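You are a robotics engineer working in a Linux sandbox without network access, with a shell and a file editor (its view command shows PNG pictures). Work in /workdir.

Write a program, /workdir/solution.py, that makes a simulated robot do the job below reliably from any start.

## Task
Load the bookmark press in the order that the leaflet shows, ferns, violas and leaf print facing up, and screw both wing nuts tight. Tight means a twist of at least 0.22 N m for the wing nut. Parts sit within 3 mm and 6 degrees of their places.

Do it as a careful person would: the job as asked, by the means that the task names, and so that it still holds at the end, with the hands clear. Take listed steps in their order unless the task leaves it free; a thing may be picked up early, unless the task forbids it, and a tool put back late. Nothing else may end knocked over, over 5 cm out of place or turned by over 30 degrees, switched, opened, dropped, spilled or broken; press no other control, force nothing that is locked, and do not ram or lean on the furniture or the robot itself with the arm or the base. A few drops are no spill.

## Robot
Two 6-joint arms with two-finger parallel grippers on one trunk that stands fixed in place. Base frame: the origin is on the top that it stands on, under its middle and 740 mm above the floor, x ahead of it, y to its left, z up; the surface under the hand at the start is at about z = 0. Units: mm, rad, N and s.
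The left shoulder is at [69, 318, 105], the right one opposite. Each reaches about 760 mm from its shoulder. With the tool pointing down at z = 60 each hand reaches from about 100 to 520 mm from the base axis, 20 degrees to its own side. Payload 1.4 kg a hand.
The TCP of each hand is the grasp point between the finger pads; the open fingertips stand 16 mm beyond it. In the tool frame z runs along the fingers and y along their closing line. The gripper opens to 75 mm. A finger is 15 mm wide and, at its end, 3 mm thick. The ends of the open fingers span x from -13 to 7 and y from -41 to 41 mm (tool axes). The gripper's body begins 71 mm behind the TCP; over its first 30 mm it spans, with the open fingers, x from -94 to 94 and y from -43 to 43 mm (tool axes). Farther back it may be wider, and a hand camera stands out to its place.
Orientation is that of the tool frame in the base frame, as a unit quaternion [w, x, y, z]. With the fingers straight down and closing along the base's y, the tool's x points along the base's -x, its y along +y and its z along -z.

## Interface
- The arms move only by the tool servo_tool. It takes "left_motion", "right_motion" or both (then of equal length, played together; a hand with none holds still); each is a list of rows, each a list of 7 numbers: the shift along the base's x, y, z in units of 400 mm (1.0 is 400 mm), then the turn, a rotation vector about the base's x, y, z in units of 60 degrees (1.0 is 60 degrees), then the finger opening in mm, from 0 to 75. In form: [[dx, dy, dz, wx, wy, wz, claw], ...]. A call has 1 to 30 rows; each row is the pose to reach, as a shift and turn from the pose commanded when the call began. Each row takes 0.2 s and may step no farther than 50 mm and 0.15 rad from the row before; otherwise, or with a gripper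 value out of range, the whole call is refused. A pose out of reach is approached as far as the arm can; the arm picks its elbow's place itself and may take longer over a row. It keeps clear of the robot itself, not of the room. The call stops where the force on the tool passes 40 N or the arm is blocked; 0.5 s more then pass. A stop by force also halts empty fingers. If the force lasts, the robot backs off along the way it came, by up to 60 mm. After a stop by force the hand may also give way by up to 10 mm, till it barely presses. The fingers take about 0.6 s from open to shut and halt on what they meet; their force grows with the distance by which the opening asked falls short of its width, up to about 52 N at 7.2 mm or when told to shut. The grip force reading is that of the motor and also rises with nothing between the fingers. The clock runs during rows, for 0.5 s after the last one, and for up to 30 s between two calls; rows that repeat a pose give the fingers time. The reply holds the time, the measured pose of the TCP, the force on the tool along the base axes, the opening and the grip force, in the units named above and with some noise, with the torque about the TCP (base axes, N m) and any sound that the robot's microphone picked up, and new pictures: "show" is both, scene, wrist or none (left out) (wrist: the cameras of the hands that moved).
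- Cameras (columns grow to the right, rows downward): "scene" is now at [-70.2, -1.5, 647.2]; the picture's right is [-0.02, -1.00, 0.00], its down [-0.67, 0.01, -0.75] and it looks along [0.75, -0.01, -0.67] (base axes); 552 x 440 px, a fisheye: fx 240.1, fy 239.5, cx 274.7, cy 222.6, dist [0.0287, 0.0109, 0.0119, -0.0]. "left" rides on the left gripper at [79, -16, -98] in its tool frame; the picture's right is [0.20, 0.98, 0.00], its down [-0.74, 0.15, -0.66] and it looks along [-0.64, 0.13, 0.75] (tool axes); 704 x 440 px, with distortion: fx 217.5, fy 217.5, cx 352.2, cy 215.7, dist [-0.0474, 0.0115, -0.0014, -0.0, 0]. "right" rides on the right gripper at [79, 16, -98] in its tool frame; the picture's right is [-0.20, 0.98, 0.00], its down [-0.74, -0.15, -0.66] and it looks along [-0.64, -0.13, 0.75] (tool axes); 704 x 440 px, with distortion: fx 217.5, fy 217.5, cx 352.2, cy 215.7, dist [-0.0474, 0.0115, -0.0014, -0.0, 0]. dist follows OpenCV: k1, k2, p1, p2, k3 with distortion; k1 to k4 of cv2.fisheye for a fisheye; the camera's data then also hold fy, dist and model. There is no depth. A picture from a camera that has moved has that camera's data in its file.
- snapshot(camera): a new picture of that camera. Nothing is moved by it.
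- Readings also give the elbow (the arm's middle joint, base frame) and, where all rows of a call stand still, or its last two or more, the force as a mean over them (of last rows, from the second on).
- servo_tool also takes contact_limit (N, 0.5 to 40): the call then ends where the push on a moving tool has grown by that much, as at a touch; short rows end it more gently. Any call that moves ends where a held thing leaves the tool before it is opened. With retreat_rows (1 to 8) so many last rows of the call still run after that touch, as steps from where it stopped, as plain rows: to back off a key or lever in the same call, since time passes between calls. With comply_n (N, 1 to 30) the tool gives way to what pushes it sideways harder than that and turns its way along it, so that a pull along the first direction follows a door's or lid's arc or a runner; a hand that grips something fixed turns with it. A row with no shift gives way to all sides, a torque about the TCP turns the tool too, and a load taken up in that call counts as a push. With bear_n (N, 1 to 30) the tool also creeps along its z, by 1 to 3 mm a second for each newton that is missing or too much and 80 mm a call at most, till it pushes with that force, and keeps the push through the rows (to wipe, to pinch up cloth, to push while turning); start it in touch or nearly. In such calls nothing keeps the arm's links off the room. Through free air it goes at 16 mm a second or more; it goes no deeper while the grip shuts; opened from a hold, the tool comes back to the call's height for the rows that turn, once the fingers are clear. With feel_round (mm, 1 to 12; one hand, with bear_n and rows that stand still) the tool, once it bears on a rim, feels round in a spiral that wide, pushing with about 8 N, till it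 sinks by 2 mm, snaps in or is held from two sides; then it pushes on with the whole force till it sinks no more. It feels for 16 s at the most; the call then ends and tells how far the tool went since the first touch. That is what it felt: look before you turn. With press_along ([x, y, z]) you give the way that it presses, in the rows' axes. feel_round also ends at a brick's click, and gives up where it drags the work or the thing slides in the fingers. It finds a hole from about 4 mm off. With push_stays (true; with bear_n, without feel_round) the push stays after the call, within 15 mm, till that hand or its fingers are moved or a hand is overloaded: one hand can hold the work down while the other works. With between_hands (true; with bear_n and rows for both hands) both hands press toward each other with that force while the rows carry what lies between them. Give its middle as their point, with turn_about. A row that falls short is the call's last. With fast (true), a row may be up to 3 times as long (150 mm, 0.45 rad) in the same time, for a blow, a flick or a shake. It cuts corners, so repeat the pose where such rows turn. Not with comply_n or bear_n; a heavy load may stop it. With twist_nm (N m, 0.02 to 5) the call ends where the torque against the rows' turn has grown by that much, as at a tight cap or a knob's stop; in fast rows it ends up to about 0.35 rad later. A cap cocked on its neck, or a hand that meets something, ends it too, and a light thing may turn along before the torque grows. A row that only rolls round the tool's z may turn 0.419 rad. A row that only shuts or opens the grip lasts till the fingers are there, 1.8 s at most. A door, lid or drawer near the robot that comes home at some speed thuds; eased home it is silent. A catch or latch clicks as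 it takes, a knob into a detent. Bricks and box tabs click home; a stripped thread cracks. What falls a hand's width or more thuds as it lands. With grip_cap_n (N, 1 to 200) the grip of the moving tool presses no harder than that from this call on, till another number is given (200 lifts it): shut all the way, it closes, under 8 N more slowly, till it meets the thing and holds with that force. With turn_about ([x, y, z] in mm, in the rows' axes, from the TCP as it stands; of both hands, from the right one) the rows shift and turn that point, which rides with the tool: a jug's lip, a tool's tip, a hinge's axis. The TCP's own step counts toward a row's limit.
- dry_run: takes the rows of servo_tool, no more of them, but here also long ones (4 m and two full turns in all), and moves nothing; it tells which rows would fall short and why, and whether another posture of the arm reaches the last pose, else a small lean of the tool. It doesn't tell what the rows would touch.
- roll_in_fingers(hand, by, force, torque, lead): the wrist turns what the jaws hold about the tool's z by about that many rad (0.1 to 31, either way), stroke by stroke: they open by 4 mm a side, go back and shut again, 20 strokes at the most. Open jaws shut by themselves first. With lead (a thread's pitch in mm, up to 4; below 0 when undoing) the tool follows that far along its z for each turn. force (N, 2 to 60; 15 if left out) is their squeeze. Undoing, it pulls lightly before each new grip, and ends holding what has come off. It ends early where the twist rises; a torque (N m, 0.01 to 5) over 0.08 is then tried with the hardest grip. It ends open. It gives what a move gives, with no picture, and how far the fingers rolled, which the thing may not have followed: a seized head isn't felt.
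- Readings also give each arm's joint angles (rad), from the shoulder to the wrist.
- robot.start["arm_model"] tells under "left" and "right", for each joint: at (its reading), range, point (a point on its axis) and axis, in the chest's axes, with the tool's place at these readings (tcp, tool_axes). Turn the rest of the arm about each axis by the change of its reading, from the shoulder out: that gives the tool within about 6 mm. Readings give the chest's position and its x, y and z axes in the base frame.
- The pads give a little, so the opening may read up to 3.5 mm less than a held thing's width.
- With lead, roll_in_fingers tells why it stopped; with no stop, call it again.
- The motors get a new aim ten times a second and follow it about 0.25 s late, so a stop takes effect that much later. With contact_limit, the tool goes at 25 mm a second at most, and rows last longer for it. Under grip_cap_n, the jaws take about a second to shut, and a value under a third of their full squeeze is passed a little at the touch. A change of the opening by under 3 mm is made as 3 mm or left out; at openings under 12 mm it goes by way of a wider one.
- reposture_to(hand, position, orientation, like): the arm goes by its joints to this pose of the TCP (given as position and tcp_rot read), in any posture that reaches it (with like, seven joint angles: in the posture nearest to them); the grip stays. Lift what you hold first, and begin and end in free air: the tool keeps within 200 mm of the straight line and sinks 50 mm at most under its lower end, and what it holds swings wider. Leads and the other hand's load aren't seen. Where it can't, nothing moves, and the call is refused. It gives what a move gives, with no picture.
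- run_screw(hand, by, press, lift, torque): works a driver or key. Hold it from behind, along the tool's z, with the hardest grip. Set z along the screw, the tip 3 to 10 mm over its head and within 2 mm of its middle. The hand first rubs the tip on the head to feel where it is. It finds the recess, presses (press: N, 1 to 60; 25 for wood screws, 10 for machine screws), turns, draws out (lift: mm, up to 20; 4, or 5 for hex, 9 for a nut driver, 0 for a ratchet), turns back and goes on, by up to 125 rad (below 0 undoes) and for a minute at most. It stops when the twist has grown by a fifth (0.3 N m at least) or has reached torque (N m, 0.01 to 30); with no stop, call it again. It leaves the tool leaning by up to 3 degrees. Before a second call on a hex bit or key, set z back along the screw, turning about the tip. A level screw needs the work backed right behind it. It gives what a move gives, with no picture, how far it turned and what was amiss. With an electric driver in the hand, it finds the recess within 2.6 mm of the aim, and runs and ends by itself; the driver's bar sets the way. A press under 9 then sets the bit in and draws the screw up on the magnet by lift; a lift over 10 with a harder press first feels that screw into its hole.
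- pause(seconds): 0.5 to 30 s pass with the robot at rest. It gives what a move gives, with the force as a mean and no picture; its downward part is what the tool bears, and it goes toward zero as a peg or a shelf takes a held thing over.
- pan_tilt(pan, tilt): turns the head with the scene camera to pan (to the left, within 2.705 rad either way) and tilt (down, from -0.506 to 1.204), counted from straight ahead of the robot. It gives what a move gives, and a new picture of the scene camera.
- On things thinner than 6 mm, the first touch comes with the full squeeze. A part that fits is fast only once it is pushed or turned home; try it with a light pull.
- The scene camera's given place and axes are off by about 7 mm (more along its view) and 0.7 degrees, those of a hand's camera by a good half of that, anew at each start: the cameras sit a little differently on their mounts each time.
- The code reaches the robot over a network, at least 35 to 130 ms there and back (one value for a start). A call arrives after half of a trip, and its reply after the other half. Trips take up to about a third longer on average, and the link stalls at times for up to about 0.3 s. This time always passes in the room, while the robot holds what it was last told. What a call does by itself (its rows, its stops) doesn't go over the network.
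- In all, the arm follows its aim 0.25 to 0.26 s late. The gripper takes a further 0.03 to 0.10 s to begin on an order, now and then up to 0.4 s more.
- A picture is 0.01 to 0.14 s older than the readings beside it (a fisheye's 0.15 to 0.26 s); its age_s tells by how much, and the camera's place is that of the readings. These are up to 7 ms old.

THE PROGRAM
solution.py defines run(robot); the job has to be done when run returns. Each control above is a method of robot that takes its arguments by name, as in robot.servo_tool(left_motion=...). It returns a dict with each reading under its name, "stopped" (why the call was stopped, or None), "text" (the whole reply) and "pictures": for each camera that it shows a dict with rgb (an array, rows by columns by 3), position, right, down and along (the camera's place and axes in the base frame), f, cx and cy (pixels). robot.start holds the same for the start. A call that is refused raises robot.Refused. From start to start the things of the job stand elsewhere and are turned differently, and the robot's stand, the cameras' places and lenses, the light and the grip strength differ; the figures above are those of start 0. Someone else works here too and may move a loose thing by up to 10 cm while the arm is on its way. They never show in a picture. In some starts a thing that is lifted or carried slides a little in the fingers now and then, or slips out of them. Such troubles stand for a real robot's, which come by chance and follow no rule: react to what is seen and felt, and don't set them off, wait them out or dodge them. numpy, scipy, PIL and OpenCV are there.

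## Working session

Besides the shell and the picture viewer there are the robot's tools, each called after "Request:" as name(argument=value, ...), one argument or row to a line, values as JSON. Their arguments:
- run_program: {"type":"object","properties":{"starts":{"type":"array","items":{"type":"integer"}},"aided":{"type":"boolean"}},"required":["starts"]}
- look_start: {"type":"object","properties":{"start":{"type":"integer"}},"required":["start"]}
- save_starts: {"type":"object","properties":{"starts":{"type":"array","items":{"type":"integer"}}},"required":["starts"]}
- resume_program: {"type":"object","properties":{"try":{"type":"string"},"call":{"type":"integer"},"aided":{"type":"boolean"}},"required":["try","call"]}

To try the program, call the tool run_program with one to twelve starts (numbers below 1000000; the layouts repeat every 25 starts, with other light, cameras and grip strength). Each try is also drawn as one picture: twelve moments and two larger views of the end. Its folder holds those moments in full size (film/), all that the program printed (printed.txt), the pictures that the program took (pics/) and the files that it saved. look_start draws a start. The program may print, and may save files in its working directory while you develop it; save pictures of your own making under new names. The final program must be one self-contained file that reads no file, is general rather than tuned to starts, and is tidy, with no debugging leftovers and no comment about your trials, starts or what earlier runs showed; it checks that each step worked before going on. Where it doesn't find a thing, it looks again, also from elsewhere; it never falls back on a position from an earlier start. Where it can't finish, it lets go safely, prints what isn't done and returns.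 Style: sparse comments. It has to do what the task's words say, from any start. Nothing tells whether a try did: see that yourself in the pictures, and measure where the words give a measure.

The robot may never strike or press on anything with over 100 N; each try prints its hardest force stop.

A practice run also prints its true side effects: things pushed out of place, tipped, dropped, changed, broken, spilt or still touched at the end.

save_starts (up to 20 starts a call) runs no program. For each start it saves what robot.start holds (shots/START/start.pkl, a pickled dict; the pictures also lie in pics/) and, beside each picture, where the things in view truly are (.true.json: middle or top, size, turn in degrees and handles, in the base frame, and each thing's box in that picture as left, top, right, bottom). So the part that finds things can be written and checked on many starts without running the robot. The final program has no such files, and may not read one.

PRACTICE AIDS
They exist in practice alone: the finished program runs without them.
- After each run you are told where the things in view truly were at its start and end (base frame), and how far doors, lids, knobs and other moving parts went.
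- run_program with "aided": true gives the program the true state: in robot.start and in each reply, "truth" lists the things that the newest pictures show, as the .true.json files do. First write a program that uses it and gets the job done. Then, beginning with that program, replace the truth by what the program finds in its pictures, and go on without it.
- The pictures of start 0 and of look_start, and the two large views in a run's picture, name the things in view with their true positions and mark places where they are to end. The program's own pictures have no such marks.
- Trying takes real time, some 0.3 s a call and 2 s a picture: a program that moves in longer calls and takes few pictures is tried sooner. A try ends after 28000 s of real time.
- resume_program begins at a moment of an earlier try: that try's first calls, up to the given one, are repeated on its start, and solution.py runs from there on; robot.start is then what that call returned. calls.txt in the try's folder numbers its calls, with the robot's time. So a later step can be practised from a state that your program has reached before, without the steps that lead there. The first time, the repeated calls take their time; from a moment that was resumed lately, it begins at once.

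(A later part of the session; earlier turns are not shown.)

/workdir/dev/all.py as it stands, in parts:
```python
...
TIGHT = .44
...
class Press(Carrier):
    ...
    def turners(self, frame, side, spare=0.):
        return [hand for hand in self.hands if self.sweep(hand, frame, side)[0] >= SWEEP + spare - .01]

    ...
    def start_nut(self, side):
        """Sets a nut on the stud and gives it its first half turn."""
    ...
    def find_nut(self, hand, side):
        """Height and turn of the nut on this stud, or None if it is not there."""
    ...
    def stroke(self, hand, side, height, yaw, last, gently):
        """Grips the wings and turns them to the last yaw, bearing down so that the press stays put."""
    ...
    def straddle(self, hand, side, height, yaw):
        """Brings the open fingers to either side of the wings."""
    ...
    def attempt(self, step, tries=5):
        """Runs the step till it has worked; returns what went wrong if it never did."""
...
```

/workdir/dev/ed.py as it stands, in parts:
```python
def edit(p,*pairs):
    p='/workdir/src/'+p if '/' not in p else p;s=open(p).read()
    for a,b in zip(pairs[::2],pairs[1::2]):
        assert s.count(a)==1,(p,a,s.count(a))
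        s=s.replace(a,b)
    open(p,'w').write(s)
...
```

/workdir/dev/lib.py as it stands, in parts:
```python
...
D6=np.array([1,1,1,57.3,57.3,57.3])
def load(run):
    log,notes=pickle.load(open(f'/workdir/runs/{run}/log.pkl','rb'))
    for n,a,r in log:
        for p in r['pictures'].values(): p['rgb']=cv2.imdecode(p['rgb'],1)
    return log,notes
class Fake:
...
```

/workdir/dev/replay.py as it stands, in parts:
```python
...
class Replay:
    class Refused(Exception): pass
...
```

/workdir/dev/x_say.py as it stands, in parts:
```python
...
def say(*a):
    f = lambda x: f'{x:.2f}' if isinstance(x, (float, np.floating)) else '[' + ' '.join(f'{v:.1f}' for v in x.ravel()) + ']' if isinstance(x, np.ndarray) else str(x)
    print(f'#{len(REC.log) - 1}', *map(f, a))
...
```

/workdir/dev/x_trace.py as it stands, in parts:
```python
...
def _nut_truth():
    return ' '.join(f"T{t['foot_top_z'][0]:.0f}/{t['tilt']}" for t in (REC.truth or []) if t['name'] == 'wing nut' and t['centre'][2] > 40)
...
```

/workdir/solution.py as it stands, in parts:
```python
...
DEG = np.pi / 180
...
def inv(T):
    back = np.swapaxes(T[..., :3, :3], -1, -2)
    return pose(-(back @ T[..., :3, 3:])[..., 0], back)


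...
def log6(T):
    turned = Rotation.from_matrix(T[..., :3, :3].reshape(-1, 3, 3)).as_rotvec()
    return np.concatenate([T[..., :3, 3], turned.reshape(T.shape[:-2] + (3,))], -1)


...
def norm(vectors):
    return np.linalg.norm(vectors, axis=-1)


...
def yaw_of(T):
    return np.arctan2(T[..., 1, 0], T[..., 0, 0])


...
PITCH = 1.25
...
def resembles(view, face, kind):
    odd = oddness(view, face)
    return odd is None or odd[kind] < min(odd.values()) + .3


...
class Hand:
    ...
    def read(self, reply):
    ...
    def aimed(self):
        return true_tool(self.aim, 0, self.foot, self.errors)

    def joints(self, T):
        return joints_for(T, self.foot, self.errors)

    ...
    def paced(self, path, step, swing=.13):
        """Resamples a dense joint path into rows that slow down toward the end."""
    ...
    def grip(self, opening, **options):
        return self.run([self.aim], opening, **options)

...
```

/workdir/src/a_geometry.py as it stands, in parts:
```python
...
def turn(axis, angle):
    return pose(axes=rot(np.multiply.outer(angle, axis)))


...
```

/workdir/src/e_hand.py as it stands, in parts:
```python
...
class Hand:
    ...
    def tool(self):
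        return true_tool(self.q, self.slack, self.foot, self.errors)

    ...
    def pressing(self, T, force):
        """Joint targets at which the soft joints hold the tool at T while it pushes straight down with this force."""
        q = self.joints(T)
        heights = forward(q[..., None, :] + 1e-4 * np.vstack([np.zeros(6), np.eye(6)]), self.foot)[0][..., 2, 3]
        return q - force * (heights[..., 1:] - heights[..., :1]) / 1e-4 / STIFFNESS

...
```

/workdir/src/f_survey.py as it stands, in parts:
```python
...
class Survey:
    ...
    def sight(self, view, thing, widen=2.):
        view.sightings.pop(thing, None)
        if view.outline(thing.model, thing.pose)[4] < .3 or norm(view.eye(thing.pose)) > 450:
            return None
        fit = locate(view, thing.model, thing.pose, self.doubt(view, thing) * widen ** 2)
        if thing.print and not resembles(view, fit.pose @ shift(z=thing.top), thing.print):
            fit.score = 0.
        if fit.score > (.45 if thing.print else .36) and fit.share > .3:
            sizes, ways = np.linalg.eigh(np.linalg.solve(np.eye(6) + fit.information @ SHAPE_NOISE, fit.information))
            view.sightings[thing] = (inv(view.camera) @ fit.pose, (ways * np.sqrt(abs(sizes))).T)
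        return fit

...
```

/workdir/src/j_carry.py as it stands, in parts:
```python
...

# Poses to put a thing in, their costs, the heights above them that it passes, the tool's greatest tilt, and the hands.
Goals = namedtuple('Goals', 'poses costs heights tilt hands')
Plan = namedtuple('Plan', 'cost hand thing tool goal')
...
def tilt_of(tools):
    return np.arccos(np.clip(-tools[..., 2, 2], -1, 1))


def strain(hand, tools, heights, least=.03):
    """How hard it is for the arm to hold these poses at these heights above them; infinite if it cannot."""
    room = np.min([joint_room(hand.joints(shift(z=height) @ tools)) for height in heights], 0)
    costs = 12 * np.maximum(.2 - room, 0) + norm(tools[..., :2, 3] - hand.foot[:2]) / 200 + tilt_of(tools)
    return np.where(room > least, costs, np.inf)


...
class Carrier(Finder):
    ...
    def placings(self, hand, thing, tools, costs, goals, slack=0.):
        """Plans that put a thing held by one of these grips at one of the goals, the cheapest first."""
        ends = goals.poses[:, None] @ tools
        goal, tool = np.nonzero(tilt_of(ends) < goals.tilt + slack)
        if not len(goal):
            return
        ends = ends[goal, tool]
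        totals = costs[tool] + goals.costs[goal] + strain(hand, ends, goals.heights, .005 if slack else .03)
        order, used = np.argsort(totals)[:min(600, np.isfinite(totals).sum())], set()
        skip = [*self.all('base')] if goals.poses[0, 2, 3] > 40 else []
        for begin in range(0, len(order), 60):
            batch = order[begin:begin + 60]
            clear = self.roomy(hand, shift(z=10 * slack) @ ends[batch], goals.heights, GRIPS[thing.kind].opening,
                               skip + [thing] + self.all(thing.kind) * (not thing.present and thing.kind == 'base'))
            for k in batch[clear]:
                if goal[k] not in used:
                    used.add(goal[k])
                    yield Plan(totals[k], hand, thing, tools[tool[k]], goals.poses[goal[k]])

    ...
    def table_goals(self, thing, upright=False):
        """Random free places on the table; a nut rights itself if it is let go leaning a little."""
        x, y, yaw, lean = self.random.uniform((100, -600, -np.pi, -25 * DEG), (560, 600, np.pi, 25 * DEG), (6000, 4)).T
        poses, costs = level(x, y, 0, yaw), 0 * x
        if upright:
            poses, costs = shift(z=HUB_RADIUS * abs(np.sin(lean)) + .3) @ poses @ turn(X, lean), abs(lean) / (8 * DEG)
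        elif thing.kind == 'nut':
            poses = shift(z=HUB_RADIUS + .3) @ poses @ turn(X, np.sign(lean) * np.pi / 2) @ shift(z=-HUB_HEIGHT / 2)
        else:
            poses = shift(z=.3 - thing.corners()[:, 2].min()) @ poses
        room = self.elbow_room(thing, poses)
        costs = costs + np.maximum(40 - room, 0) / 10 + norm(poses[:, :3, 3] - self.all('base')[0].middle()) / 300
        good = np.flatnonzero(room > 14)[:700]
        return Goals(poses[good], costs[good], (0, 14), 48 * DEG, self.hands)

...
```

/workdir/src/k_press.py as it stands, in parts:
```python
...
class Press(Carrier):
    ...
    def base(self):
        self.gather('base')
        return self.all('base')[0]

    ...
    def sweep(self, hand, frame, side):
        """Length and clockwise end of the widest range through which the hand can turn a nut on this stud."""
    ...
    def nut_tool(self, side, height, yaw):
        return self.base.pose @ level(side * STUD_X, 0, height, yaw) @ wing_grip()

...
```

```bash
cd /workdir && cat src/k_press.py; cat dev/b.sh dev/build.py dev/tail_log.py dev/ed.py
```

```text
# ---------------------------------------------------------------- loading the press

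LAYERS = ('fern', 'spacer', 'viola', 'spacer', 'top')
APPROACH = (7, 5.3, 3.8, 2.7, 2, 1.6, 1.3, 1, .8, .6)
SWEEP = 200 * DEG
TIGHT = .44


def holes_of(kind):
    """The middles of a thing's holes on its underside."""
    if kind in THICKNESS:
        return np.array([(-STUD_X, 0, -THICKNESS[kind]), (STUD_X, 0, -THICKNESS[kind])])
    return np.array([(0, 0, -WASHER_THICK if kind == 'washer' else 0.)])


class Press(Carrier):
    def __init__(self, robot):
        super().__init__(robot)
        self.nuts, self.origin = {}, None

    @property
    def base(self):
        self.gather('base')
        return self.all('base')[0]

    def touched(self, layer=None):
        """Takes it that the press may have shifted a little, and adds a layer to its model."""
        base = self.renew(self.base, self.base.pose, standing(2, 1))
        if layer:
            base.top, base.print = base.top + THICKNESS[layer], layer
        base.model, base.boxes = press_edges(base.top, tuple(self.nuts)), press_boxes(base.top, self.nuts)

    def sweep(self, hand, frame, side):
        """Length and clockwise end of the widest range through which the hand can turn a nut on this stud."""
        yaws = np.arange(72) * 5 * DEG
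        tools = frame @ level(side * STUD_X, 0, 47, yaws) @ wing_grip()
        good = np.isfinite(strain(hand, tools, (0, 25))) & (joint_room(hand.pressing(tools, 30)) > 0)
        good[good] = self.clearance(hand, hand.joints(tools[good]), 58, self.all('base', *LAYERS)) > 6
        runs = [np.argmin(np.r_[np.roll(good, -k), False]) - 1 for k in range(len(yaws))]
        length = max(runs) * 5 * DEG
        return length, yaws[np.argmax(runs)] + max(length - SWEEP, 0) / 2

    def turners(self, frame, side, spare=0.):
        return [hand for hand in self.hands if self.sweep(hand, frame, side)[0] >= SWEEP + spare - .01]

    def move_press(self, poses, costs):
        goals = Goals(poses, costs, (0, 14), 20 * DEG, self.hands)
        hand = self.fetch('base', lambda: goals)
        self.set_down(hand, self.goal_for(hand, goals))

    def place_press(self):
        """Moves the press a little if it stands where no hand can turn one of the nuts."""
        for _ in range(3):
            base = self.base
            if all(self.turners(base.pose, side) for side in (1, -1)):
                return
            moves = self.random.normal(size=(3000, 3)) * self.random.uniform(.2, 1, (3000, 1)) * [80, 80, .7]
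            poses = level(*(base.pose[:2, 3] + moves[:, :2]).T, .3, yaw_of(base.pose) + moves[:, 2])
            room = self.elbow_room(base, poses)
            costs = norm(moves / [20, 20, .2]) + np.maximum(25 - room, 0) / 8
            good = (k for k in np.argsort(costs)[::2] if room[k] > 8
                    and all(self.turners(poses[k], side, 15 * DEG) for side in (1, -1)))
            good = list(itertools.islice(good, 12))
            if good:
                self.origin = base.pose if self.origin is None else self.origin
                self.move_press(poses[good], costs[good])
        raise Trouble('the press cannot be brought within reach')

    def return_press(self):
        if self.origin is not None:
            moved = log6(inv(self.origin) @ self.base.pose)
            if norm(moved[:2]) > 42 or abs(wrap(moved[5], np.pi)) > 25 * DEG:
                flip = np.pi * (abs(moved[5]) > np.pi / 2)
                poses = self.origin @ level(*grid((0, -15, 15), (0, -15, 15), (.3,), (flip, flip - .15, flip + .15)))
                good = self.elbow_room(self.base, poses) > 3
                if good.any():
                    self.move_press(poses[good], norm(poses[good, :2, 3] - self.origin[:2, 3]) / 10)

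    def over_studs(self, kind, side=0):
        """The poses in which a thing's holes meet the tops of the studs."""
        base, hands, tilt = self.base, self.hands, 28 * DEG
        if kind == 'nut':
            hands = self.turners(base.pose, side)[:1]
            if not hands:
                raise Trouble('no hand can turn the nut')
            yaws, tilt = np.array([self.sweep(hands[0], base.pose, side)[1] + np.pi]), 3 * DEG
            yaws = yaws + [0, np.pi]
        else:
            yaws = np.arange(0, 2 * np.pi, np.pi if kind in LAYERS else 15 * DEG)
        poses = base.pose @ level(side * STUD_X, 0, STUD_TOP - holes_of(kind)[0, 2], yaws)
        return Goals(poses, 0 * yaws, (base.top + 4 - STUD_TOP if kind in LAYERS else -6, 14), tilt, hands)

    def view_press(self, hand, over):
        """Looks at the studs past the held thing, from close to where it is to go."""
        base = self.base
        moves = shift(*grid((-30, 0, 30), (-70, -50, -35, 35, 50, 70), (15, 28)))
        tools = base.pose @ moves @ inv(base.pose) @ over
        q = hand.joints(tools)
        marks = apply(base.pose, [(x, 0, z) for x in (-STUD_X, STUD_X) for z in (base.top + 3, STUD_TOP)]
                      + [(x, y, base.top) for x in (-100, -40, 40, 100) for y in (-25, 25)])
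        merit = self.in_sight(hand, tools, marks) @ np.r_[[2] * 4, [1] * 8] - norm(moves[:, :3, 3]) / 30
        merit -= 99 * ((joint_room(q) < .02) | (self.clearance(hand, q, hand.gap, loaded=True) < 8))
        self.travel(hand, tools[np.argmax(merit)], [over])
        view = self.inspect(hand)
        self.confirm(view, base)
        return view is hand.last_view and norm(log6(inv(base.pose) @ self.base.pose) * [1, 1, 1, 80, 80, 80]) < 8

    def thread_on(self, kind, side=0):
        """Fetches a thing and brings its holes a little way down over the studs."""
        goals, holes = partial(self.over_studs, kind, side), holes_of(kind)
        hand = self.fetch(kind, goals)
        for _ in range(5):
            goal = inv(self.base.pose) @ self.goal_for(hand, goals())
            if not self.view_press(hand, self.base.pose @ goal @ inv(hand.grasp)):
                continue
            over = self.base.pose @ goal @ inv(hand.grasp)
            hand.creep(over, APPROACH, apply(hand.grasp, holes), early=3)
            hand.nudge(((over - hand.tool())[2, 3] - (5 if kind == 'nut' else 6.5)) * Z, 2.)
            self.inspect(hand)
            sunk = STUD_TOP - apply(inv(self.base.pose) @ hand.tool() @ hand.grasp, holes)[:, 2].max()
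            if sunk > (1.5 if kind == 'nut' else 3):
                return hand
            hand.nudge(20 * Z)
            self.touched()
        raise Trouble(f'the {kind} does not go onto the studs')

    def drop_on(self, hand, height):
        """Lets the held thing slide down the studs and checks that it lies at this height."""
        held = inv(self.base.pose) @ hand.tool() @ hand.grasp
        turned = yaw_of(held) if hand.held.kind == 'washer' else np.pi * (held[0, 0] < 0)
        place = self.base.pose @ level(STUD_X * round(held[0, 3] / STUD_X), 0, height, turned)
        thing = self.add(hand.held.at(place, spread_of(1, 2, 1.5, .7, .7)))
        self.let_go(hand)
        self.touched()
        thing = self.confirm(self.look(hand), thing)
        off = apply(thing.pose, holes_of(thing.kind))[:, None] - apply(place, holes_of(thing.kind))
        if norm(off).min(1).max() > 3:
            raise Trouble(f'the {thing.kind} does not lie in its place')
        thing.present = False
        self.loose[thing.kind] -= 1

    def lay(self, kind):
        hand = self.thread_on(kind)
        low = np.vstack([grid((-6, 6), (-25, 25), (TIP,)).T, apply(hand.grasp, holes_of(kind))])
        hand.nudge((self.base.top + 2.5 - apply(inv(self.base.pose) @ hand.tool(), low)[:, 2].min()) * Z, 6.)
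        self.drop_on(hand, self.base.top + THICKNESS[kind])
        self.touched(kind)

    def add_washer(self, side):
        self.drop_on(self.thread_on('washer', side), self.base.top + WASHER_THICK)

    def nut_tool(self, side, height, yaw):
        return self.base.pose @ level(side * STUD_X, 0, height, yaw) @ wing_grip()

    def start_nut(self, side):
        """Sets a nut on the stud and gives it its first half turn."""
        hand = self.thread_on('nut', side)
        nut = inv(self.base.pose) @ hand.tool() @ hand.grasp
        stud, shares = self.base.pose @ shift(side * STUD_X), np.linspace(0, 1, 30)
        turns = stud @ level(0, 0, -1.6 * shares, -np.pi * shares) @ inv(stud)
        hand.run(hand.paced(hand.joints(turns @ hand.aimed()), 20))
        hand.grip(58)
        hand.held, self.nuts[side] = None, (nut[2, 3] - PITCH / 2, yaw_of(nut))
        self.loose['nut'] -= 1

    def find_nut(self, hand, side):
        """Height and turn of the nut on this stud, or None if it is not there."""
        self.touched()
        view = self.look(hand)
        if not self.recognise(view, self.base):
            return None
        height, yaw = self.nuts[side]
        frame = self.base.pose @ shift(side * STUD_X)
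        fits = [locate(view, nut_edges, frame @ level(0, 0, height, yaw + turned), spread_of(1, 1.5, 1, 1, 12))
                for turned in (0, -.5, .5)]
        merits = [fit.score + evidence([view], 'nut', fit.pose[None], NUT_BODY).mean() for fit in fits]
        nut = inv(frame) @ fits[np.argmax(merits)].pose
        return (nut[2, 3], yaw_of(nut)) if max(merits) > .8 else None

    def stroke(self, hand, side, height, yaw, last, gently):
        """Grips the wings and turns them to the last yaw, bearing down so that the press stays put."""
        hand.grip(0, grip_cap_n=200)
        if abs(hand.gap - GRIPS['nut'].width) > 4:
            raise Trouble('the fingers missed the wings')
        yaws = np.linspace(yaw, last, int((yaw - last) / (5 * DEG if gently else .12)) + 2)
        tools = self.nut_tool(side, height - (yaw - yaws) * PITCH / (2 * np.pi), yaws)
        path, twists = hand.pressing(tools, 30 if gently else 16), []
        hand.run(np.linspace(hand.aim, path[0], 4)[1:], rest=0)
        if gently:
            for q in path[1:]:
                if not hand.run([q], rest=0, may_stop=True):
                    break
                twists.append(hand.torque[2])
                if twists[-1] > TIGHT:
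                    break
        else:
            hand.run(path[1:], may_stop=True, twist_nm=.3)
        reached = yaw_of(inv(self.base.pose) @ hand.tool() @ inv(wing_grip()))
        hand.run(np.linspace(hand.aim, hand.joints(self.nut_tool(side, height, reached)), 4)[1:], rest=0)
        hand.grip(58)
        self.nuts[side] = (height - wrap(yaw - reached - 1) * PITCH / (2 * np.pi) - .2, reached)
        return twists

    def screw(self, side):
        self.place_press()
        if side not in self.nuts:
            self.start_nut(side)
        hand, gently = self.turners(self.base.pose, side, -10 * DEG)[0], False
        last = self.sweep(hand, self.base.pose, side)[1]
        for _ in range(30):
            for looked in (False, True):
                height, yaw = self.nuts[side]
                yaw = last + .2 + (yaw - last - .2) % np.pi
                self.straddle(hand, side, height, yaw)
                if not looked:
                    found = self.find_nut(hand, side)
                    if not found:
                        raise Trouble('the nut is not on its stud')
                    self.nuts[side] = found
            gently = gently or height < self.base.top + WASHER_THICK + 1.5
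            twists = self.stroke(hand, side, height, yaw, last, gently)
            if twists and twists[-1] > TIGHT and twists[-1] - ([0, 0] + twists)[-3] > .22:
                hand.glide(shift(z=24) @ hand.aimed(), hand.raised(hand.aimed(), 45))
                return
        raise Trouble('the nut does not get tight')

    def straddle(self, hand, side, height, yaw):
        """Brings the open fingers to either side of the wings."""
        target, hand.opening = self.nut_tool(side, height, yaw), 58.
        now = inv(self.base.pose @ shift(side * STUD_X)) @ hand.aimed() @ inv(wing_grip())
        if norm(now[:2, 3]) > 6 or now[2, 3] > height + 8:
            self.travel(hand, hand.raised(target, 30), [target])
            hand.glide(shift(z=22) @ target, target, step=10.)
        else:
            turned = hand.joints(target)[5] - hand.aim[5]
            begin = yaw + wrap(yaw_of(now) - yaw - turned) + turned
            yaws = np.linspace(begin, yaw, int(abs(turned) / .13) + 2)
            hand.run(hand.joints(self.nut_tool(side, height, yaws[1:])))

    def recover(self):
        """Lifts the hands clear after trouble and sets down what they still hold."""
        for hand in self.hands:
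            if hand.held:
                hand.grip(0, may_stop=True)
                if abs(hand.gap - GRIPS[hand.held.kind].width) > 4:
                    self.add(hand.held.at(hand.tool() @ hand.grasp, standing(10, 10))).present = False
                    hand.held = None
            if self.free(hand, hand.aim) < 8:
                if not hand.held:
                    hand.grip(hand.gap + 16, may_stop=True)
                hand.glide(shift(z=14) @ hand.aimed(), hand.raised(hand.aimed(), 50), step=10., may_stop=True)
            if hand.held:
                self.lay_aside(hand)

    def attempt(self, step, tries=5):
        """Runs the step till it has worked; returns what went wrong if it never did."""
        for _ in range(tries):
            try:
                return step()
            except Trouble as trouble:
                last = trouble
            with suppress(Trouble):
                self.recover()
        return last

    def withdraw(self):
        for hand in self.hands:
            with suppress(Trouble):
                spots = self.parking(hand)
                if len(spots) and not hand.held:
                    self.drive(hand, spots[np.argmin(norm(spots - hand.q))])


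def run(robot):
    press = Press(robot)
    steps = [('find the parts', press.take_stock), ('bring the press within reach', press.place_press)]
    steps += [(f'lay on the {kind}', partial(press.lay, kind)) for kind in LAYERS]
    steps += [('put on a washer', partial(press.add_washer, side)) for side in (1, -1)]
    steps += [('screw a wing nut tight', partial(press.screw, side)) for side in (1, -1)]
    steps += [('put the press back', press.return_press)]
    for done, (_, step) in enumerate(steps):
        trouble = press.attempt(step)
        if trouble:
            print(f"Stopped because {trouble}. Not done: {', '.join(name for name, _ in steps[done:])}.")
            break
    else:
        print('The press is loaded and both wing nuts are tight.')
    press.withdraw()
#!/bin/sh
cd /workdir && python3 dev/build.py dev/x_say.py dev/x_score.py dev/x_trace.py "$@" && python3 -c "import ast;ast.parse(open('solution.py').read())"
import sys,glob
parts=sorted(glob.glob('/workdir/src/*.py'))+sys.argv[1:]
if len(sys.argv)>1: parts.append('/workdir/dev/tail_log.py')
open('/workdir/solution.py','w').write(''.join(open(f).read() for f in parts).rstrip()+'\n')


# ---- dev only
import pickle, time, traceback
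np.set_printoptions(precision=2, suppress=True, linewidth=170)
class Recorder:
    def __init__(s, robot):
        s._r = robot; s.start = robot.start; s.Refused = robot.Refused; s.log = []; s.n = 0; s.truth = robot.start.get('truth'); s.keep('start', {}, robot.start)
    def keep(s, name, args, r):
        if r.get('truth'): s.truth = r['truth']
        r = dict(r); r['pictures'] = {c: dict(p, rgb=cv2.imencode('.png', p['rgb'])[1]) for c, p in r.get('pictures', {}).items()}
        s.log.append((name, args, r))
    def __getattr__(s, name):
        def call(**args):
            r = getattr(s._r, name)(**args); s.keep(name, args, r); return r
        return call
_run = run
def run(robot):
    global REC
    rec = REC = Recorder(robot); t = time.process_time()
    try: _run(rec)
    finally:
        NOTES['source'] = open('solution.py').read(); pickle.dump((rec.log, NOTES), open('log.pkl', 'wb')); print('cpu', round(time.process_time() - t), 'MB', __import__('resource').getrusage(0).ru_maxrss // 1024)
def edit(p,*pairs):
    p='/workdir/src/'+p if '/' not in p else p;s=open(p).read()
    for a,b in zip(pairs[::2],pairs[1::2]):
        assert s.count(a)==1,(p,a,s.count(a))
        s=s.replace(a,b)
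    open(p,'w').write(s)
def cut(p,a,b,new=''):
    p='/workdir/src/'+p if '/' not in p else p;s=open(p).read();assert s.count(a)==1,(a,s.count(a));i=s.index(a);j=s.index(b,i) if b else len(s)
    open(p,'w').write(s[:i]+new+s[j:])
```

```bash
cd /workdir && cat dev/x_say.py dev/x_score.py dev/x_trace.py; cat dev/p1.py; cat dev/replay.py dev/mont.py
```

```text
D6 = np.array([1, 1, 1, 57.3, 57.3, 57.3]); NOTES = dict(moves=[])
def say(*a):
    f = lambda x: f'{x:.2f}' if isinstance(x, (float, np.floating)) else '[' + ' '.join(f'{v:.1f}' for v in x.ravel()) + ']' if isinstance(x, np.ndarray) else str(x)
    print(f'#{len(REC.log) - 1}', *map(f, a))
_hand_run = Hand.run
def _logged_run(s, path, *a, **k):
    q0, a0 = s.q.copy(), s.aim.copy(); r = _hand_run(s, path, *a, **k); NOTES['moves'].append((s.name, q0, a0, np.array(path), s.q.copy(), r, bool(s.held))); return r
Hand.run = _logged_run


NAMES = {'bookmark press base': 'base', 'fern blotter': 'fern', 'viola blotter': 'viola', 'corrugated spacer': 'spacer', 'press top board': 'top', 'wing nut board': 'board', 'wide washer': 'washer', 'wing nut': 'nut', 'leaflet': 'leaflet'}
def true_things():
    out = []
    for n, a, r in REC.log:
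        for t in r.get('truth') or []:
            if t['name'] in NAMES:
                out = [o for o in out if o['name'] != t['name'] or norm(np.subtract(o['centre'], t['centre'])) > 20] + [t]
    return out
def score(J):
    T = true_things(); s = ''
    for t in J.all(*set(NAMES.values()) - {'leaflet'}):
        m = t.middle(); d = [norm(m[:2] - o['centre'][:2]) for o in T if NAMES[o['name']] == t.kind] or [999]
        s += f' {t.kind[:2]}{min(d):.0f}'
    return s


VERBOSE = False
def hook(cls, name, after=None, before=None):
    f = getattr(cls, name)
    def g(s, *a, **k):
        if before: before(s, *a, **k)
        r = f(s, *a, **k)
        if after: after(s, r, *a, **k)
        return r
    setattr(cls, name, g)
def note(*a):
    import io, contextlib
    b = io.StringIO()
    with contextlib.redirect_stdout(b): say(*a)
    NOTES.setdefault('lines', []).append(b.getvalue().rstrip())
    with open('trace.txt', 'a') as f: f.write(b.getvalue())
    if VERBOSE: print(b.getvalue().rstrip())
def loud(*a):
    note(*a)
    if not VERBOSE: say(*a)
_tinit = Trouble.__init__
def _ti(s, *a):
    _tinit(s, *a); import sys
    f = sys._getframe(1); names = []
    while f and len(names) < 5:
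        if f.f_code.co_name not in ('g', '<genexpr>', '<lambda>'): names.append(f.f_code.co_name)
        f = f.f_back
    (note if 'view_of' in names or 'tour' in names or 'uncover' in names else loud)('TROUBLE', *a, '/'.join(names))
Trouble.__init__ = _ti
def _keep(s, *a, **k):
    global J
    J = s
def _fit(v, t):
    f = v.fits.get(t); return 'none' if f is None else f'{f.score:.2f}/{f.share:.2f}/{v.astray.get(t, -1) if v.sightings else -1:.1f}'
hook(Finder, 'explore', lambda s, r: note('explored', len(s.overviews), score(s)), _keep)
hook(Finder, 'search', lambda s, r, lost, *a: note('found', lost.kind, r.middle()), lambda s, lost, *a: (note if lost.kind == 'nut' and not s.all('rest') else loud)('search', lost.kind))
hook(Finder, 'take_stock', lambda s, r: (note('stock', len(s.views), score(s)), [note('nut', n.pose[2, :3] * 57.3, apply(n.pose, 5 * Z), sum(n in v.sightings for v in s.views)) for n in s.all('nut')], NOTES.update(stock=[(t.kind, t.pose, t.spread) for t in s.all()], errors=[h.errors for h in s.hands])))
hook(Watch, 'tour', lambda s, r, h, *a: note('tour', h.name, h.calibrated, h.errors[:6] / DEG, h.errors[6:9]))
hook(Finder, 'recognise', lambda s, r, v, t: note('  see', t.kind, bool(r), _fit(v, t), '' if r is None or r is t else 'renewed ' + _fit(v, r), '%.2f' % evidence([v], 'nut', t.pose[None], NUT_BODY).mean() if t.kind == 'nut' else '%.2f' % washer_merit([v], t.pose[None])[0] if t.kind == 'washer' else ''))
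hook(Carrier, 'pick_up', lambda s, r, p: note('picked', r, p.hand.gap), lambda s, p: note('pick', p.thing.kind, p.hand.name, p.cost, p.thing.middle(), tilt_of(p.thing.pose @ p.tool) / DEG, '->', p.goal[:3, 3], tilt_of(p.goal @ p.tool) / DEG))
_inspect = Carrier.inspect
def _ins(s, h):
    g = h.grasp; v = _inspect(s, h); note('  held', v.held.score, log6(inv(g) @ h.grasp) * D6, h.gap, h.force); return v
Carrier.inspect = _ins
hook(Hand, 'creep', lambda s, r, T, *a, **k: note('  creep', r, (s.tool() - T)[2, 3]))
hook(Carrier, 'set_down', lambda s, r, h, g: note('set down', r.kind, r.pose[2, :3] * 57.3, (r.pose - g)[:3, 3]))
hook(Carrier, 'drag', lambda s, r, t: loud('drag', t.kind, r))
hook(Press, 'move_press', lambda s, r, *a: loud('moved press', log6(inv(s.origin) @ s.base.pose) * D6))
hook(Press, 'thread_on', lambda s, r, *a: note('threaded', log6(inv(s.base.pose) @ r.tool() @ r.grasp) * D6))
hook(Press, 'drop_on', lambda s, r, *a: note('dropped', log6(inv(s.base.pose) @ [t for t in s.things if t.kind != 'base'][-1].pose) * D6))
hook(Press, 'find_nut', lambda s, r, h, side: note('  nut', *((r[0], wrap(r[1] - s.nuts[side][1]) / DEG) if r else ['none']), _fit(h.last_view, s.base), log6(inv([t for t in s.things if t.kind == 'base'][-2].pose) @ s.base.pose) * D6, _nut_truth()))
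def _nut_truth():
    return ' '.join(f"T{t['foot_top_z'][0]:.0f}/{t['tilt']}" for t in (REC.truth or []) if t['name'] == 'wing nut' and t['centre'][2] > 40)
hook(Press, 'stroke', lambda s, r, h, side, z, yaw, last, gently: note('stroke', z, (yaw - last) / DEG, wrap(s.nuts[side][1] - last) / DEG, *[round(t * 100) for t in r]))
"offline planning over the layouts with the true places"
from lib import *
exec(open('x_truth.py').read())
class R: pass
def full_truth(n):
    import os
    out={(t['name'],tuple(t['centre'])):t for t in all_truth(n)}
    if os.path.exists(f'truth{n}.json'): return json.load(open(f'truth{n}.json'))
    return list(out.values())
def job(n):
    r=R();r.start=pickle.load(open(f'../shots/{n}/start.pkl','rb'));J=Press(r);from_truth(J,full_truth(n),0)
    for t in J.all():
        if t.kind not in('leaflet','rest'): J.admit(t)
    for k in J.loose: J.loose[k]=len(J.all(k))
    for h in J.hands: h.calibrated=True
    return J
def describe(p):
    if p.thing.kind in THICKNESS:
        T=p.tool@shift(z=TIP);return f'{p.hand.name[0]}{p.cost:.0f}'+(f'(x{T[0,3]:.0f} z{T[2,3]:.0f} p{abs(T[0,2])*57:.0f} l{abs(T[1,2])*57:.0f})' if p.cost>7.5 else '')
    return f'{p.hand.name[0]}{p.cost:.0f}'
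def sim_fetch(J,kind,goals):
    s=''
    for _ in range(5):
        things=J.all(kind)
        d=sorted((p for t in things for p in J.plans(t,goals())),key=lambda p:p.cost)
        if d: d[0].thing.present=False;return s+describe(d[0]),d[0]
        d=sorted(filter(None,(J.detour(t,goals()) for t in things)),key=lambda p:p.cost)
        if d:
            d[0].thing.present=False;J.add(settled(d[0].thing,d[0].goal));s+=describe(d[0])+'>';continue
        for t in things:
            g=J.drags(t)
            if g: _,h,tool,stroke,length=g[0];s+=f'drag{length:.0f}/{tilt_of(t.pose@tool)/DEG:.0f}>';J.renew(t,pose(length*unit(stroke))@t.pose,t.spread);break
        else: break
    if things: things[0].present=False
    return s+'FAIL',None
if __name__=='__main__':
  for n in map(int,sys.argv[1:]) if sys.argv[1:] else range(25):
    J=job(n);t0=time.time();out=[]
    def mp(poses,costs):
        b=J.base;s,p=sim_fetch(J,'base',lambda:Goals(poses,costs,(0,14),20*DEG,J.hands))
        if p: m=log6(inv(b.pose)@p.goal);out.append(f'base {s} {norm(m[:2]):.0f}mm {m[5]/DEG:.0f}deg');J.add(settled(b,p.goal))
        else: b.present=True;out.append('base FAIL')
    J.move_press=mp
    try: J.place_press()
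    except Trouble as e: out.append(str(e))
    for k in LAYERS:
        if J.all(k): out.append(k[:2]+':'+sim_fetch(J,k,partial(J.over_studs,k))[0])
        J.touched(k)
    for k in('washer','nut'):
        for side in(1,-1):
            try:
                if J.all(k): out.append(k[:2]+':'+sim_fetch(J,k,partial(J.over_studs,k,side))[0])
            except Trouble as e: out.append(str(e))
    print(n,*out,f'{time.time()-t0:.0f}s',flush=True)
"""replay(run, source): runs the program offline on the logged replies; returns its globals and the frames of the traceback"""
import pickle,cv2,sys,os,traceback,numpy as np,io,contextlib
class End(BaseException): pass
class Replay:
    class Refused(Exception): pass
    def __init__(s,log,until): s.log=log;s.i=0;s.start=log[0][2];s.until=until
    def __getattr__(s,name):
        def call(**a):
            s.i+=1
            if s.i>=min(len(s.log),s.until) or s.log[s.i][0]!=name: raise End(f'{s.i} {name}')
            if name=='servo_tool':
                k=[k for k in a if 'motion' in k][0];b=s.log[s.i][1].get(k)
                if b is None or abs(np.array(a[k][-1])-b[-1])[:6].max()>s.tol: raise End(f'{s.i} differs')
            return s.log[s.i][2]
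        return call
    tol=.01
def replay(run,source=None,until=10**9,quiet=True):
    log,notes=pickle.load(open(f'/workdir/runs/{run}/log.pkl','rb'))
    for n,a,r in log:
        for p in r['pictures'].values(): p['rgb']=cv2.imdecode(p['rgb'],1)
    src=open(source).read() if source else notes['source'];G={'__name__':'sol'};open('/workdir/dev/_sol.py','w').write(src);exec(compile(src,'/workdir/dev/_sol.py','exec'),G)
    rec=G['REC']=G['Recorder'](Replay(log,until));rec.keep=lambda n,a,r:(setattr(rec,'truth',r.get('truth') or rec.truth),rec.log.append((n,a,r)));F={}
    try:
        with contextlib.redirect_stdout(io.StringIO() if quiet else sys.stdout): G['_run'](rec)
    except BaseException as e:
        print('ended:',repr(e));tb=e.__traceback__
        while tb: F[tb.tb_frame.f_code.co_name]=dict(tb.tb_frame.f_locals);tb=tb.tb_next
    G['log']=log
    return G,F
import sys,cv2,numpy as np,glob
# mont.py out cols scale files...  (file may end in :x0,y0,x1,y1)
out,cols,sc=sys.argv[1],int(sys.argv[2]),float(sys.argv[3]);ims=[]
for f in sys.argv[4:]:
    crop=None
    if ':' in f: f,c=f.split(':');crop=list(map(int,c.split(',')))
    im=cv2.imread(f)
    if crop: im=im[crop[1]:crop[3],crop[0]:crop[2]]
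    im=cv2.resize(im,None,fx=sc,fy=sc,interpolation=cv2.INTER_CUBIC if sc>1 else cv2.INTER_AREA)
    cv2.putText(im,f.split('/')[-1][:-4],(3,14),0,.45,(0,255,255),1);ims.append(im)
H=max(i.shape[0] for i in ims);W=max(i.shape[1] for i in ims)
ims=[np.pad(i,((0,H-i.shape[0]),(0,W-i.shape[1]),(0,0))) for i in ims]
while len(ims)%cols: ims.append(ims[0]*0)
cv2.imwrite(out,np.vstack([np.hstack(ims[i:i+cols]) for i in range(0,len(ims),cols)]))
```

View /workdir/start0/pics/000_scene.png

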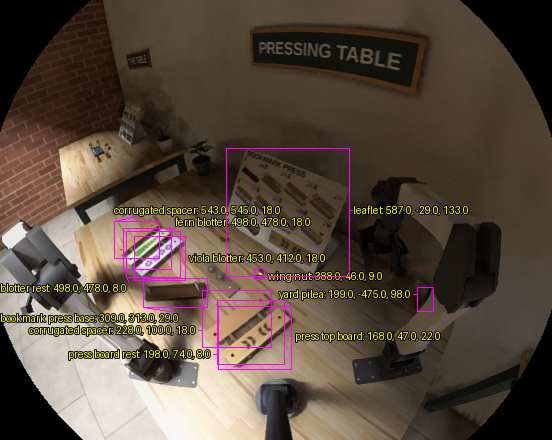

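```bash
cd /workdir && cat > /tmp/ed1.py <<'EOF'
exec(open('/workdir/dev/ed.py').read())
edit('j_carry.py',
"""# Poses to put a thing in, their costs, the heights above them that it passes, the tool's greatest tilt, and the hands.
Goals = namedtuple('Goals', 'poses costs heights tilt hands')""",
"""# Poses to put a thing in, their costs, the heights above them that it passes, the angle by which
# a tool pose is unfit for them, and the hands that may do it.
Goals = namedtuple('Goals', 'poses costs heights unfit hands')""",
"""def strain(hand""", """def tilt_beyond(limit):
    return lambda tools: tilt_of(tools) - limit * DEG


def strain(hand""",
"np.nonzero(tilt_of(ends) < goals.tilt + slack)", "np.nonzero(goals.unfit(ends) < slack)",
"(0, 14), 48 * DEG, self.hands)", "(0, 14), tilt_beyond(48), self.hands)")
edit('k_press.py',
"(0, 14), 20 * DEG, self.hands)", "(0, 14), tilt_beyond(20), self.hands)",
"base, hands, tilt = self.base, self.hands, 28 * DEG", "base, hands, unfit = self.base, self.hands, tilt_beyond(28)",
"""            yaws, tilt = np.array([self.sweep(hands[0], base.pose, side)[1] + np.pi]), 3 * DEG
            yaws = yaws + [0, np.pi]
""", """            yaws = self.sweep(hands[0], base.pose, side)[1] + np.array([np.pi, 0])
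            unfit = partial(turned_beyond, self.nut_tool(side, 0, yaws[0]), 3)
""",
"-6, 14), tilt, hands)", "-6, 14), unfit, hands)",
"""class Press(Carrier):""", """def turned_beyond(wanted, limit, tools):
    return norm(log6(inv(wanted) @ tools)[..., 3:]) - limit * DEG


class Press(Carrier):""",
"""        hand.run(hand.paced(hand.joints(turns @ hand.aimed()), 20))
        hand.grip(58)
        hand.held, self.nuts[side] = None, (nut[2, 3] - PITCH / 2, yaw_of(nut))
        self.loose['nut'] -= 1
""", """        hand.held, self.nuts[side] = None, (nut[2, 3] - PITCH / 2, yaw_of(nut))
        self.loose['nut'] -= 1
        hand.run(hand.paced(hand.joints(turns @ hand.aimed()), 20))
        hand.grip(58)
""")
edit('f_survey.py',
"if thing.print and not resembles(", "if thing.print and thing.kind != 'base' and not resembles(",
"fit.score > (.45 if thing.print else .36) and fit.share", "fit.score > (.4 if thing.print else .36) and fit.share")
EOF
python3 /tmp/ed1.py
cat > dev/tail_log.py <<'EOF'


# ---- dev only
import pickle, time, traceback
np.set_printoptions(precision=2, suppress=True, linewidth=170)
class Recorder:
    def __init__(s, robot):
        s._r = robot; s.start = robot.start; s.Refused = robot.Refused; s.log = []; s.n = 0; s.truth = robot.start.get('truth'); s.keep('start', {}, robot.start)
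    def keep(s, name, args, r):
        if r.get('truth'): s.truth = r['truth']
        r = dict(r); r['pictures'] = {c: dict(p, rgb=cv2.imencode('.png', p['rgb'])[1]) for c, p in r.get('pictures', {}).items()}
        s.log.append((name, args, r))
    def __getattr__(s, name):
        def call(**args):
            try: r = getattr(s._r, name)(**args)
            except s.Refused as e: s.log.append((name, args, dict(refused=str(e), pictures={}))); raise
            s.keep(name, args, r); return r
        return call
_run = run
def run(robot):
    global REC
    rec = REC = Recorder(robot); t = time.process_time()
    try: _run(rec)
    finally:
        NOTES['source'] = open('solution.py').read(); data = pickle.dumps((rec.log, NOTES))
        for i in range(0, len(data), 20000000): open(f'log{i // 20000000}.part', 'wb').write(data[i:i + 20000000])
        print('cpu', round(time.process_time() - t), 'MB', __import__('resource').getrusage(0).ru_maxrss // 1024)
EOF
python3 - <<'EOF'
exec(open('/workdir/dev/ed.py').read())
edit('/workdir/dev/replay.py',"log,notes=pickle.load(open(f'/workdir/runs/{run}/log.pkl','rb'))","log,notes=load(run)",
"def replay(","""def load(run):
    import glob
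    fs=sorted(glob.glob(f'/workdir/runs/{run}/log*.part')) or [f'/workdir/runs/{run}/log.pkl']
    return pickle.loads(b''.join(open(f,'rb').read() for f in fs))
def replay(""","            return s.log[s.i][2]","            if 'refused' in s.log[s.i][2]: raise s.Refused(s.log[s.i][2]['refused'])\n            return s.log[s.i][2]")
EOF
cat dev/e10.py; ls runs; df -h /workdir | tail -1; du -sh runs
```

```text
K = np.array([80, 80, 80, 10, 10, 10.])
def jac(q, foot):
    T = forward(q, foot)[0]; Ts = forward(q + np.eye(6) * 1e-4, foot)[0]
    return np.c_[(Ts[:, :3, 3] - T[:3, 3]) / 1000, log6(pose(axes=Ts[:, :3, :3] @ T[:3, :3].T))[:, 3:]] / 1e-4
def run(robot):
    robot.start.update(robot.pause(seconds=.5) | dict(pictures={}))
    robot.start['pictures'] = {n: robot.snapshot(camera=n)['pictures'][n] for n in ('right',)}
    h = Hand(robot, 'right'); h.opening = 60
    def tr():
        robot.snapshot(camera='right'); out = {}
        for t in REC.truth:
            if t['name'] == 'wing nut' and t['centre'][2] > 30: out['n'] = (t['yaw'], t['foot_top_z'][0], t['tilt'])
            if 'base' in t['name']: out['b'] = t['yaw']
        return '%.0f b%.0f z%.0f t%.0f' % ((out['n'][0] - out['b']) % -360, out['b'], *out['n'][1:]) if 'n' in out and 'b' in out else ''
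    h.grip(0, grip_cap_n=200); T0 = h.tool(); h.grip(64)
    h.glide(T0 @ turn(Z, np.pi / 4), T0 @ turn(Z, np.pi / 2) @ shift(z=3)); print(tr()); h.grip(0); T0 = h.tool(); print(h.gap)
    def cmd(a, F):
        q = h.joints(T0 @ turn(Z, a)); return q + jac(q, h.foot)[:, :3] @ (T0[:3, 2] * F) / K
    a = 0; F = 22; h.run(np.linspace(h.aim, cmd(a, F), 4)[1:], rest=1)
    for j in range(6):
        ts = []
        for k in range(8):
            a += 2 * DEG; ok = h.run([cmd(a, F)], rest=0); ts.append(round(h.torque[2] * 100))
            extra = [l for l in h.reply['text'].split('\n') if not l.startswith(('left', 'right', 'chest', 'head', 'time'))]
            if extra: print(extra)
        print(*ts, '|', h.force.round(), h.torque[:2], h.gap, tr())
002_start1
004_start1
005_start26
006_start26
006_start51
006_start76
007_start0
007_start2
007_start4
007_start5
007_start8
007_start9
008_start2
009_start2
010_start2
010_start3
011_start2
012_start2
013_start2
014_start2
015_start2
016_start2
017_start2
018_start2
019_start2
020_start2
021_start2
022_start0
022_start1
022_start10
022_start12
023_start1
023_start2
/dev/vda        252G  2.1G   80G   3% /
337M	runs
```

```bash
cd /workdir && cat > dev/e12.py <<'EOF'

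VERBOSE = False
def run(robot):
    P = Press(robot)
    for step in (P.take_stock, P.place_press): print(P.attempt(step))
    side = 1
    P.start_nut(side)
    hand = P.turners(P.base.pose, side, -10 * DEG)[0]
    last = P.sweep(hand, P.base.pose, side)[1]
    for k in range(22):
        for looked in (False, True):
            height, yaw = P.nuts[side]
            yaw = last + .2 + (yaw - last - .2) % np.pi
            P.straddle(hand, side, height, yaw)
            if not looked:
                P.nuts[side] = P.find_nut(hand, side) or P.nuts[side]
        tw = P.stroke(hand, side, height, yaw, last, height < 49.6)
        say('stroke', k, height, (yaw - last) / DEG, _nut_truth(), *[round(t * 100) for t in tw])
        if tw and tw[-1] > TIGHT: break
EOF
dev/b.sh dev/e12.py
```

```text
(no output)
```

Request:
run_program(
  starts=[2],
  aided=true,
)

```text
start 2: the program ran to its end; ended at 524 s after 336 calls; force stops 0; side effects: none; picture: runs/024_start2/film.png
truly, at the start (base frame, mm): bookmark press base middle [189.0, -216.0, 29.0], turned 103.0 degrees; fern blotter middle [245.0, 45.0, 18.0], turned 3.0 degrees; corrugated spacer middle [305.0, -417.0, 18.0], turned 32.0 degrees; viola blotter middle [248.0, -34.0, 18.0], turned 3.0 degrees; corrugated spacer middle [241.0, 125.0, 18.0], turned 3.0 degrees; press top board middle [348.0, -485.0, 22.0], turned 32.0 degrees; wide washer middle [316.0, -207.0, 19.0], turned -74.0 degrees; wide washer middle [328.0, -249.0, 19.0], turned -74.0 degrees; wing nut middle [447.0, -134.0, 9.0], turned -113.0 degrees; wing nut middle [459.0, -214.0, 9.0], turned -142.0 degrees; wing nut board middle [322.0, -228.0, 10.0], turned -74.0 degrees; press board rest middle [326.0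, -451.0, 8.0], turned -58.0 degrees; leaflet middle [613.0, -171.0, 133.0], turned -90.0 degrees; yard pothos middle [687.0, 405.0, 87.0], turned -95.0 degrees; blotter rest middle [245.0, 45.0, 8.0], turned -87.0 degrees
truly, at the end (base frame, mm): bookmark press base middle [186.0, -217.0, 29.0], turned 97.0 degrees; fern blotter middle [245.0, 45.0, 18.0], turned 3.0 degrees; corrugated spacer middle [305.0, -417.0, 18.0], turned 32.0 degrees; viola blotter middle [248.0, -34.0, 18.0], turned 3.0 degrees; corrugated spacer middle [241.0, 125.0, 18.0], turned 3.0 degrees; press top board middle [348.0, -485.0, 22.0], turned 32.0 degrees; wide washer middle [316.0, -207.0, 19.0], turned -74.0 degrees; wing nut middle [447.0, -134.0, 9.0], turned -113.0 degrees; wing nut middle [177.0, -135.0, 58.0], turned 27.0 degrees; wing nut board middle [322.0, -228.0, 10.0], turned -74.0 degrees; blotter rest middle [245.0, 45.0, 8.0], turned -87.0 degrees; press board rest middle [326.0, -451.0, 8.0], turned -58.0 degrees; yard pothos middle [687.0, 405.0, 87.0], turned -95.0 degrees; leaflet middle [613.0, -171.0, 133.0], turned -90.0 degrees
None
#64 moved press [-3.6 -16.7 0.2 0.1 -0.0 6.1]
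None
#119 stroke 0 54.03 183.39 T54/0
#129 stroke 1 53.37 180.56 T53/0
#139 stroke 2 52.85 181.52 T53/0
#149 stroke 3 52.26 179.68 T52/0
#159 stroke 4 51.52 181.45 T52/0
#169 stroke 5 51.30 180.81 T51/0
#179 stroke 6 50.24 181.76 T50/0
#189 stroke 7 50.04 180.61 T50/0
#234 stroke 8 49.48 180.69 T49/0 7 7 5 7 7 6 5 7 3 3 2 6 7 8 1 5 5 4 6 8 10 8 2 3 6 4 6 6 3 2 5 8 7 3 2 5 5
#279 stroke 9 48.77 181.09 T48/0 8 5 5 4 9 6 4 2 8 5 8 8 7 3 3 8 6 7 7 6 7 3 6 6 7 6 3 6 9 3 8 7 3 5 1 7 7
#324 stroke 10 48.27 181.19 T48/0 8 10 10 8 5 6 7 6 9 7 6 3 6 6 5 5 5 6 5 7 4 6 3 3 7 0 6 6 7 0 6 10 14 20 24 28 21
#336 stroke 11 47.66 182.58 T48/0 28 42 41 45
cpu 78 MB 431
```

```bash
cd /workdir && cat > dev/e13.py <<'EOF'

def run(robot):
    robot.start.update(robot.pause(seconds=.5) | dict(pictures={}))
    robot.start['pictures'] = {n: robot.snapshot(camera=n)['pictures'][n] for n in ('right', 'left')}
    hs = [Hand(robot, n) for n in ('left', 'right')]
    h = min(hs, key=lambda h: h.tool()[2, 3]); h.opening = 58; print(h.name, h.q)
    def tr():
        robot.snapshot(camera=h.name); out = {}
        for t in REC.truth:
            if t['name'] == 'wing nut' and t['centre'][2] > 30: out['n'] = (t['yaw'], t['foot_top_z'][0], t['tilt'])
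            if 'base' in t['name']: out['b'] = t['yaw']
        return '%.0f b%.0f z%.1f t%.0f' % ((out['n'][0] - out['b']) % -360, out['b'], *out['n'][1:]) if 'n' in out and 'b' in out else ''
    T0 = h.tool(); print(tr()); h.grip(0, grip_cap_n=200)
    cmd = lambda a, F: h.pressing(T0 @ turn(Z, a), F)
    a = 0; F = 33; h.run(np.linspace(h.aim, cmd(a, F), 4)[1:], rest=1)
    for j in range(14):
        ts = []
        for k in range(6):
            a += 2 * DEG; ok = h.run([cmd(a, F)], rest=0); ts.append(round(h.torque[2] * 100))
            extra = [l for l in h.reply['text'].split('\n') if not l.startswith(('left', 'right', 'chest', 'head', 'time'))]
            if extra: print(extra)
        print(*ts, '|', h.force.round(), h.torque[:2], h.gap, 'lag %.1f' % ((h.aim - h.q)[5] / DEG), tr())
EOF
dev/b.sh dev/e13.py; tail -3 runs/024_start2/calls.txt
```

```text
334 521.6 s servo_tool
335 522.8 s servo_tool
336 524.0 s servo_tool
```

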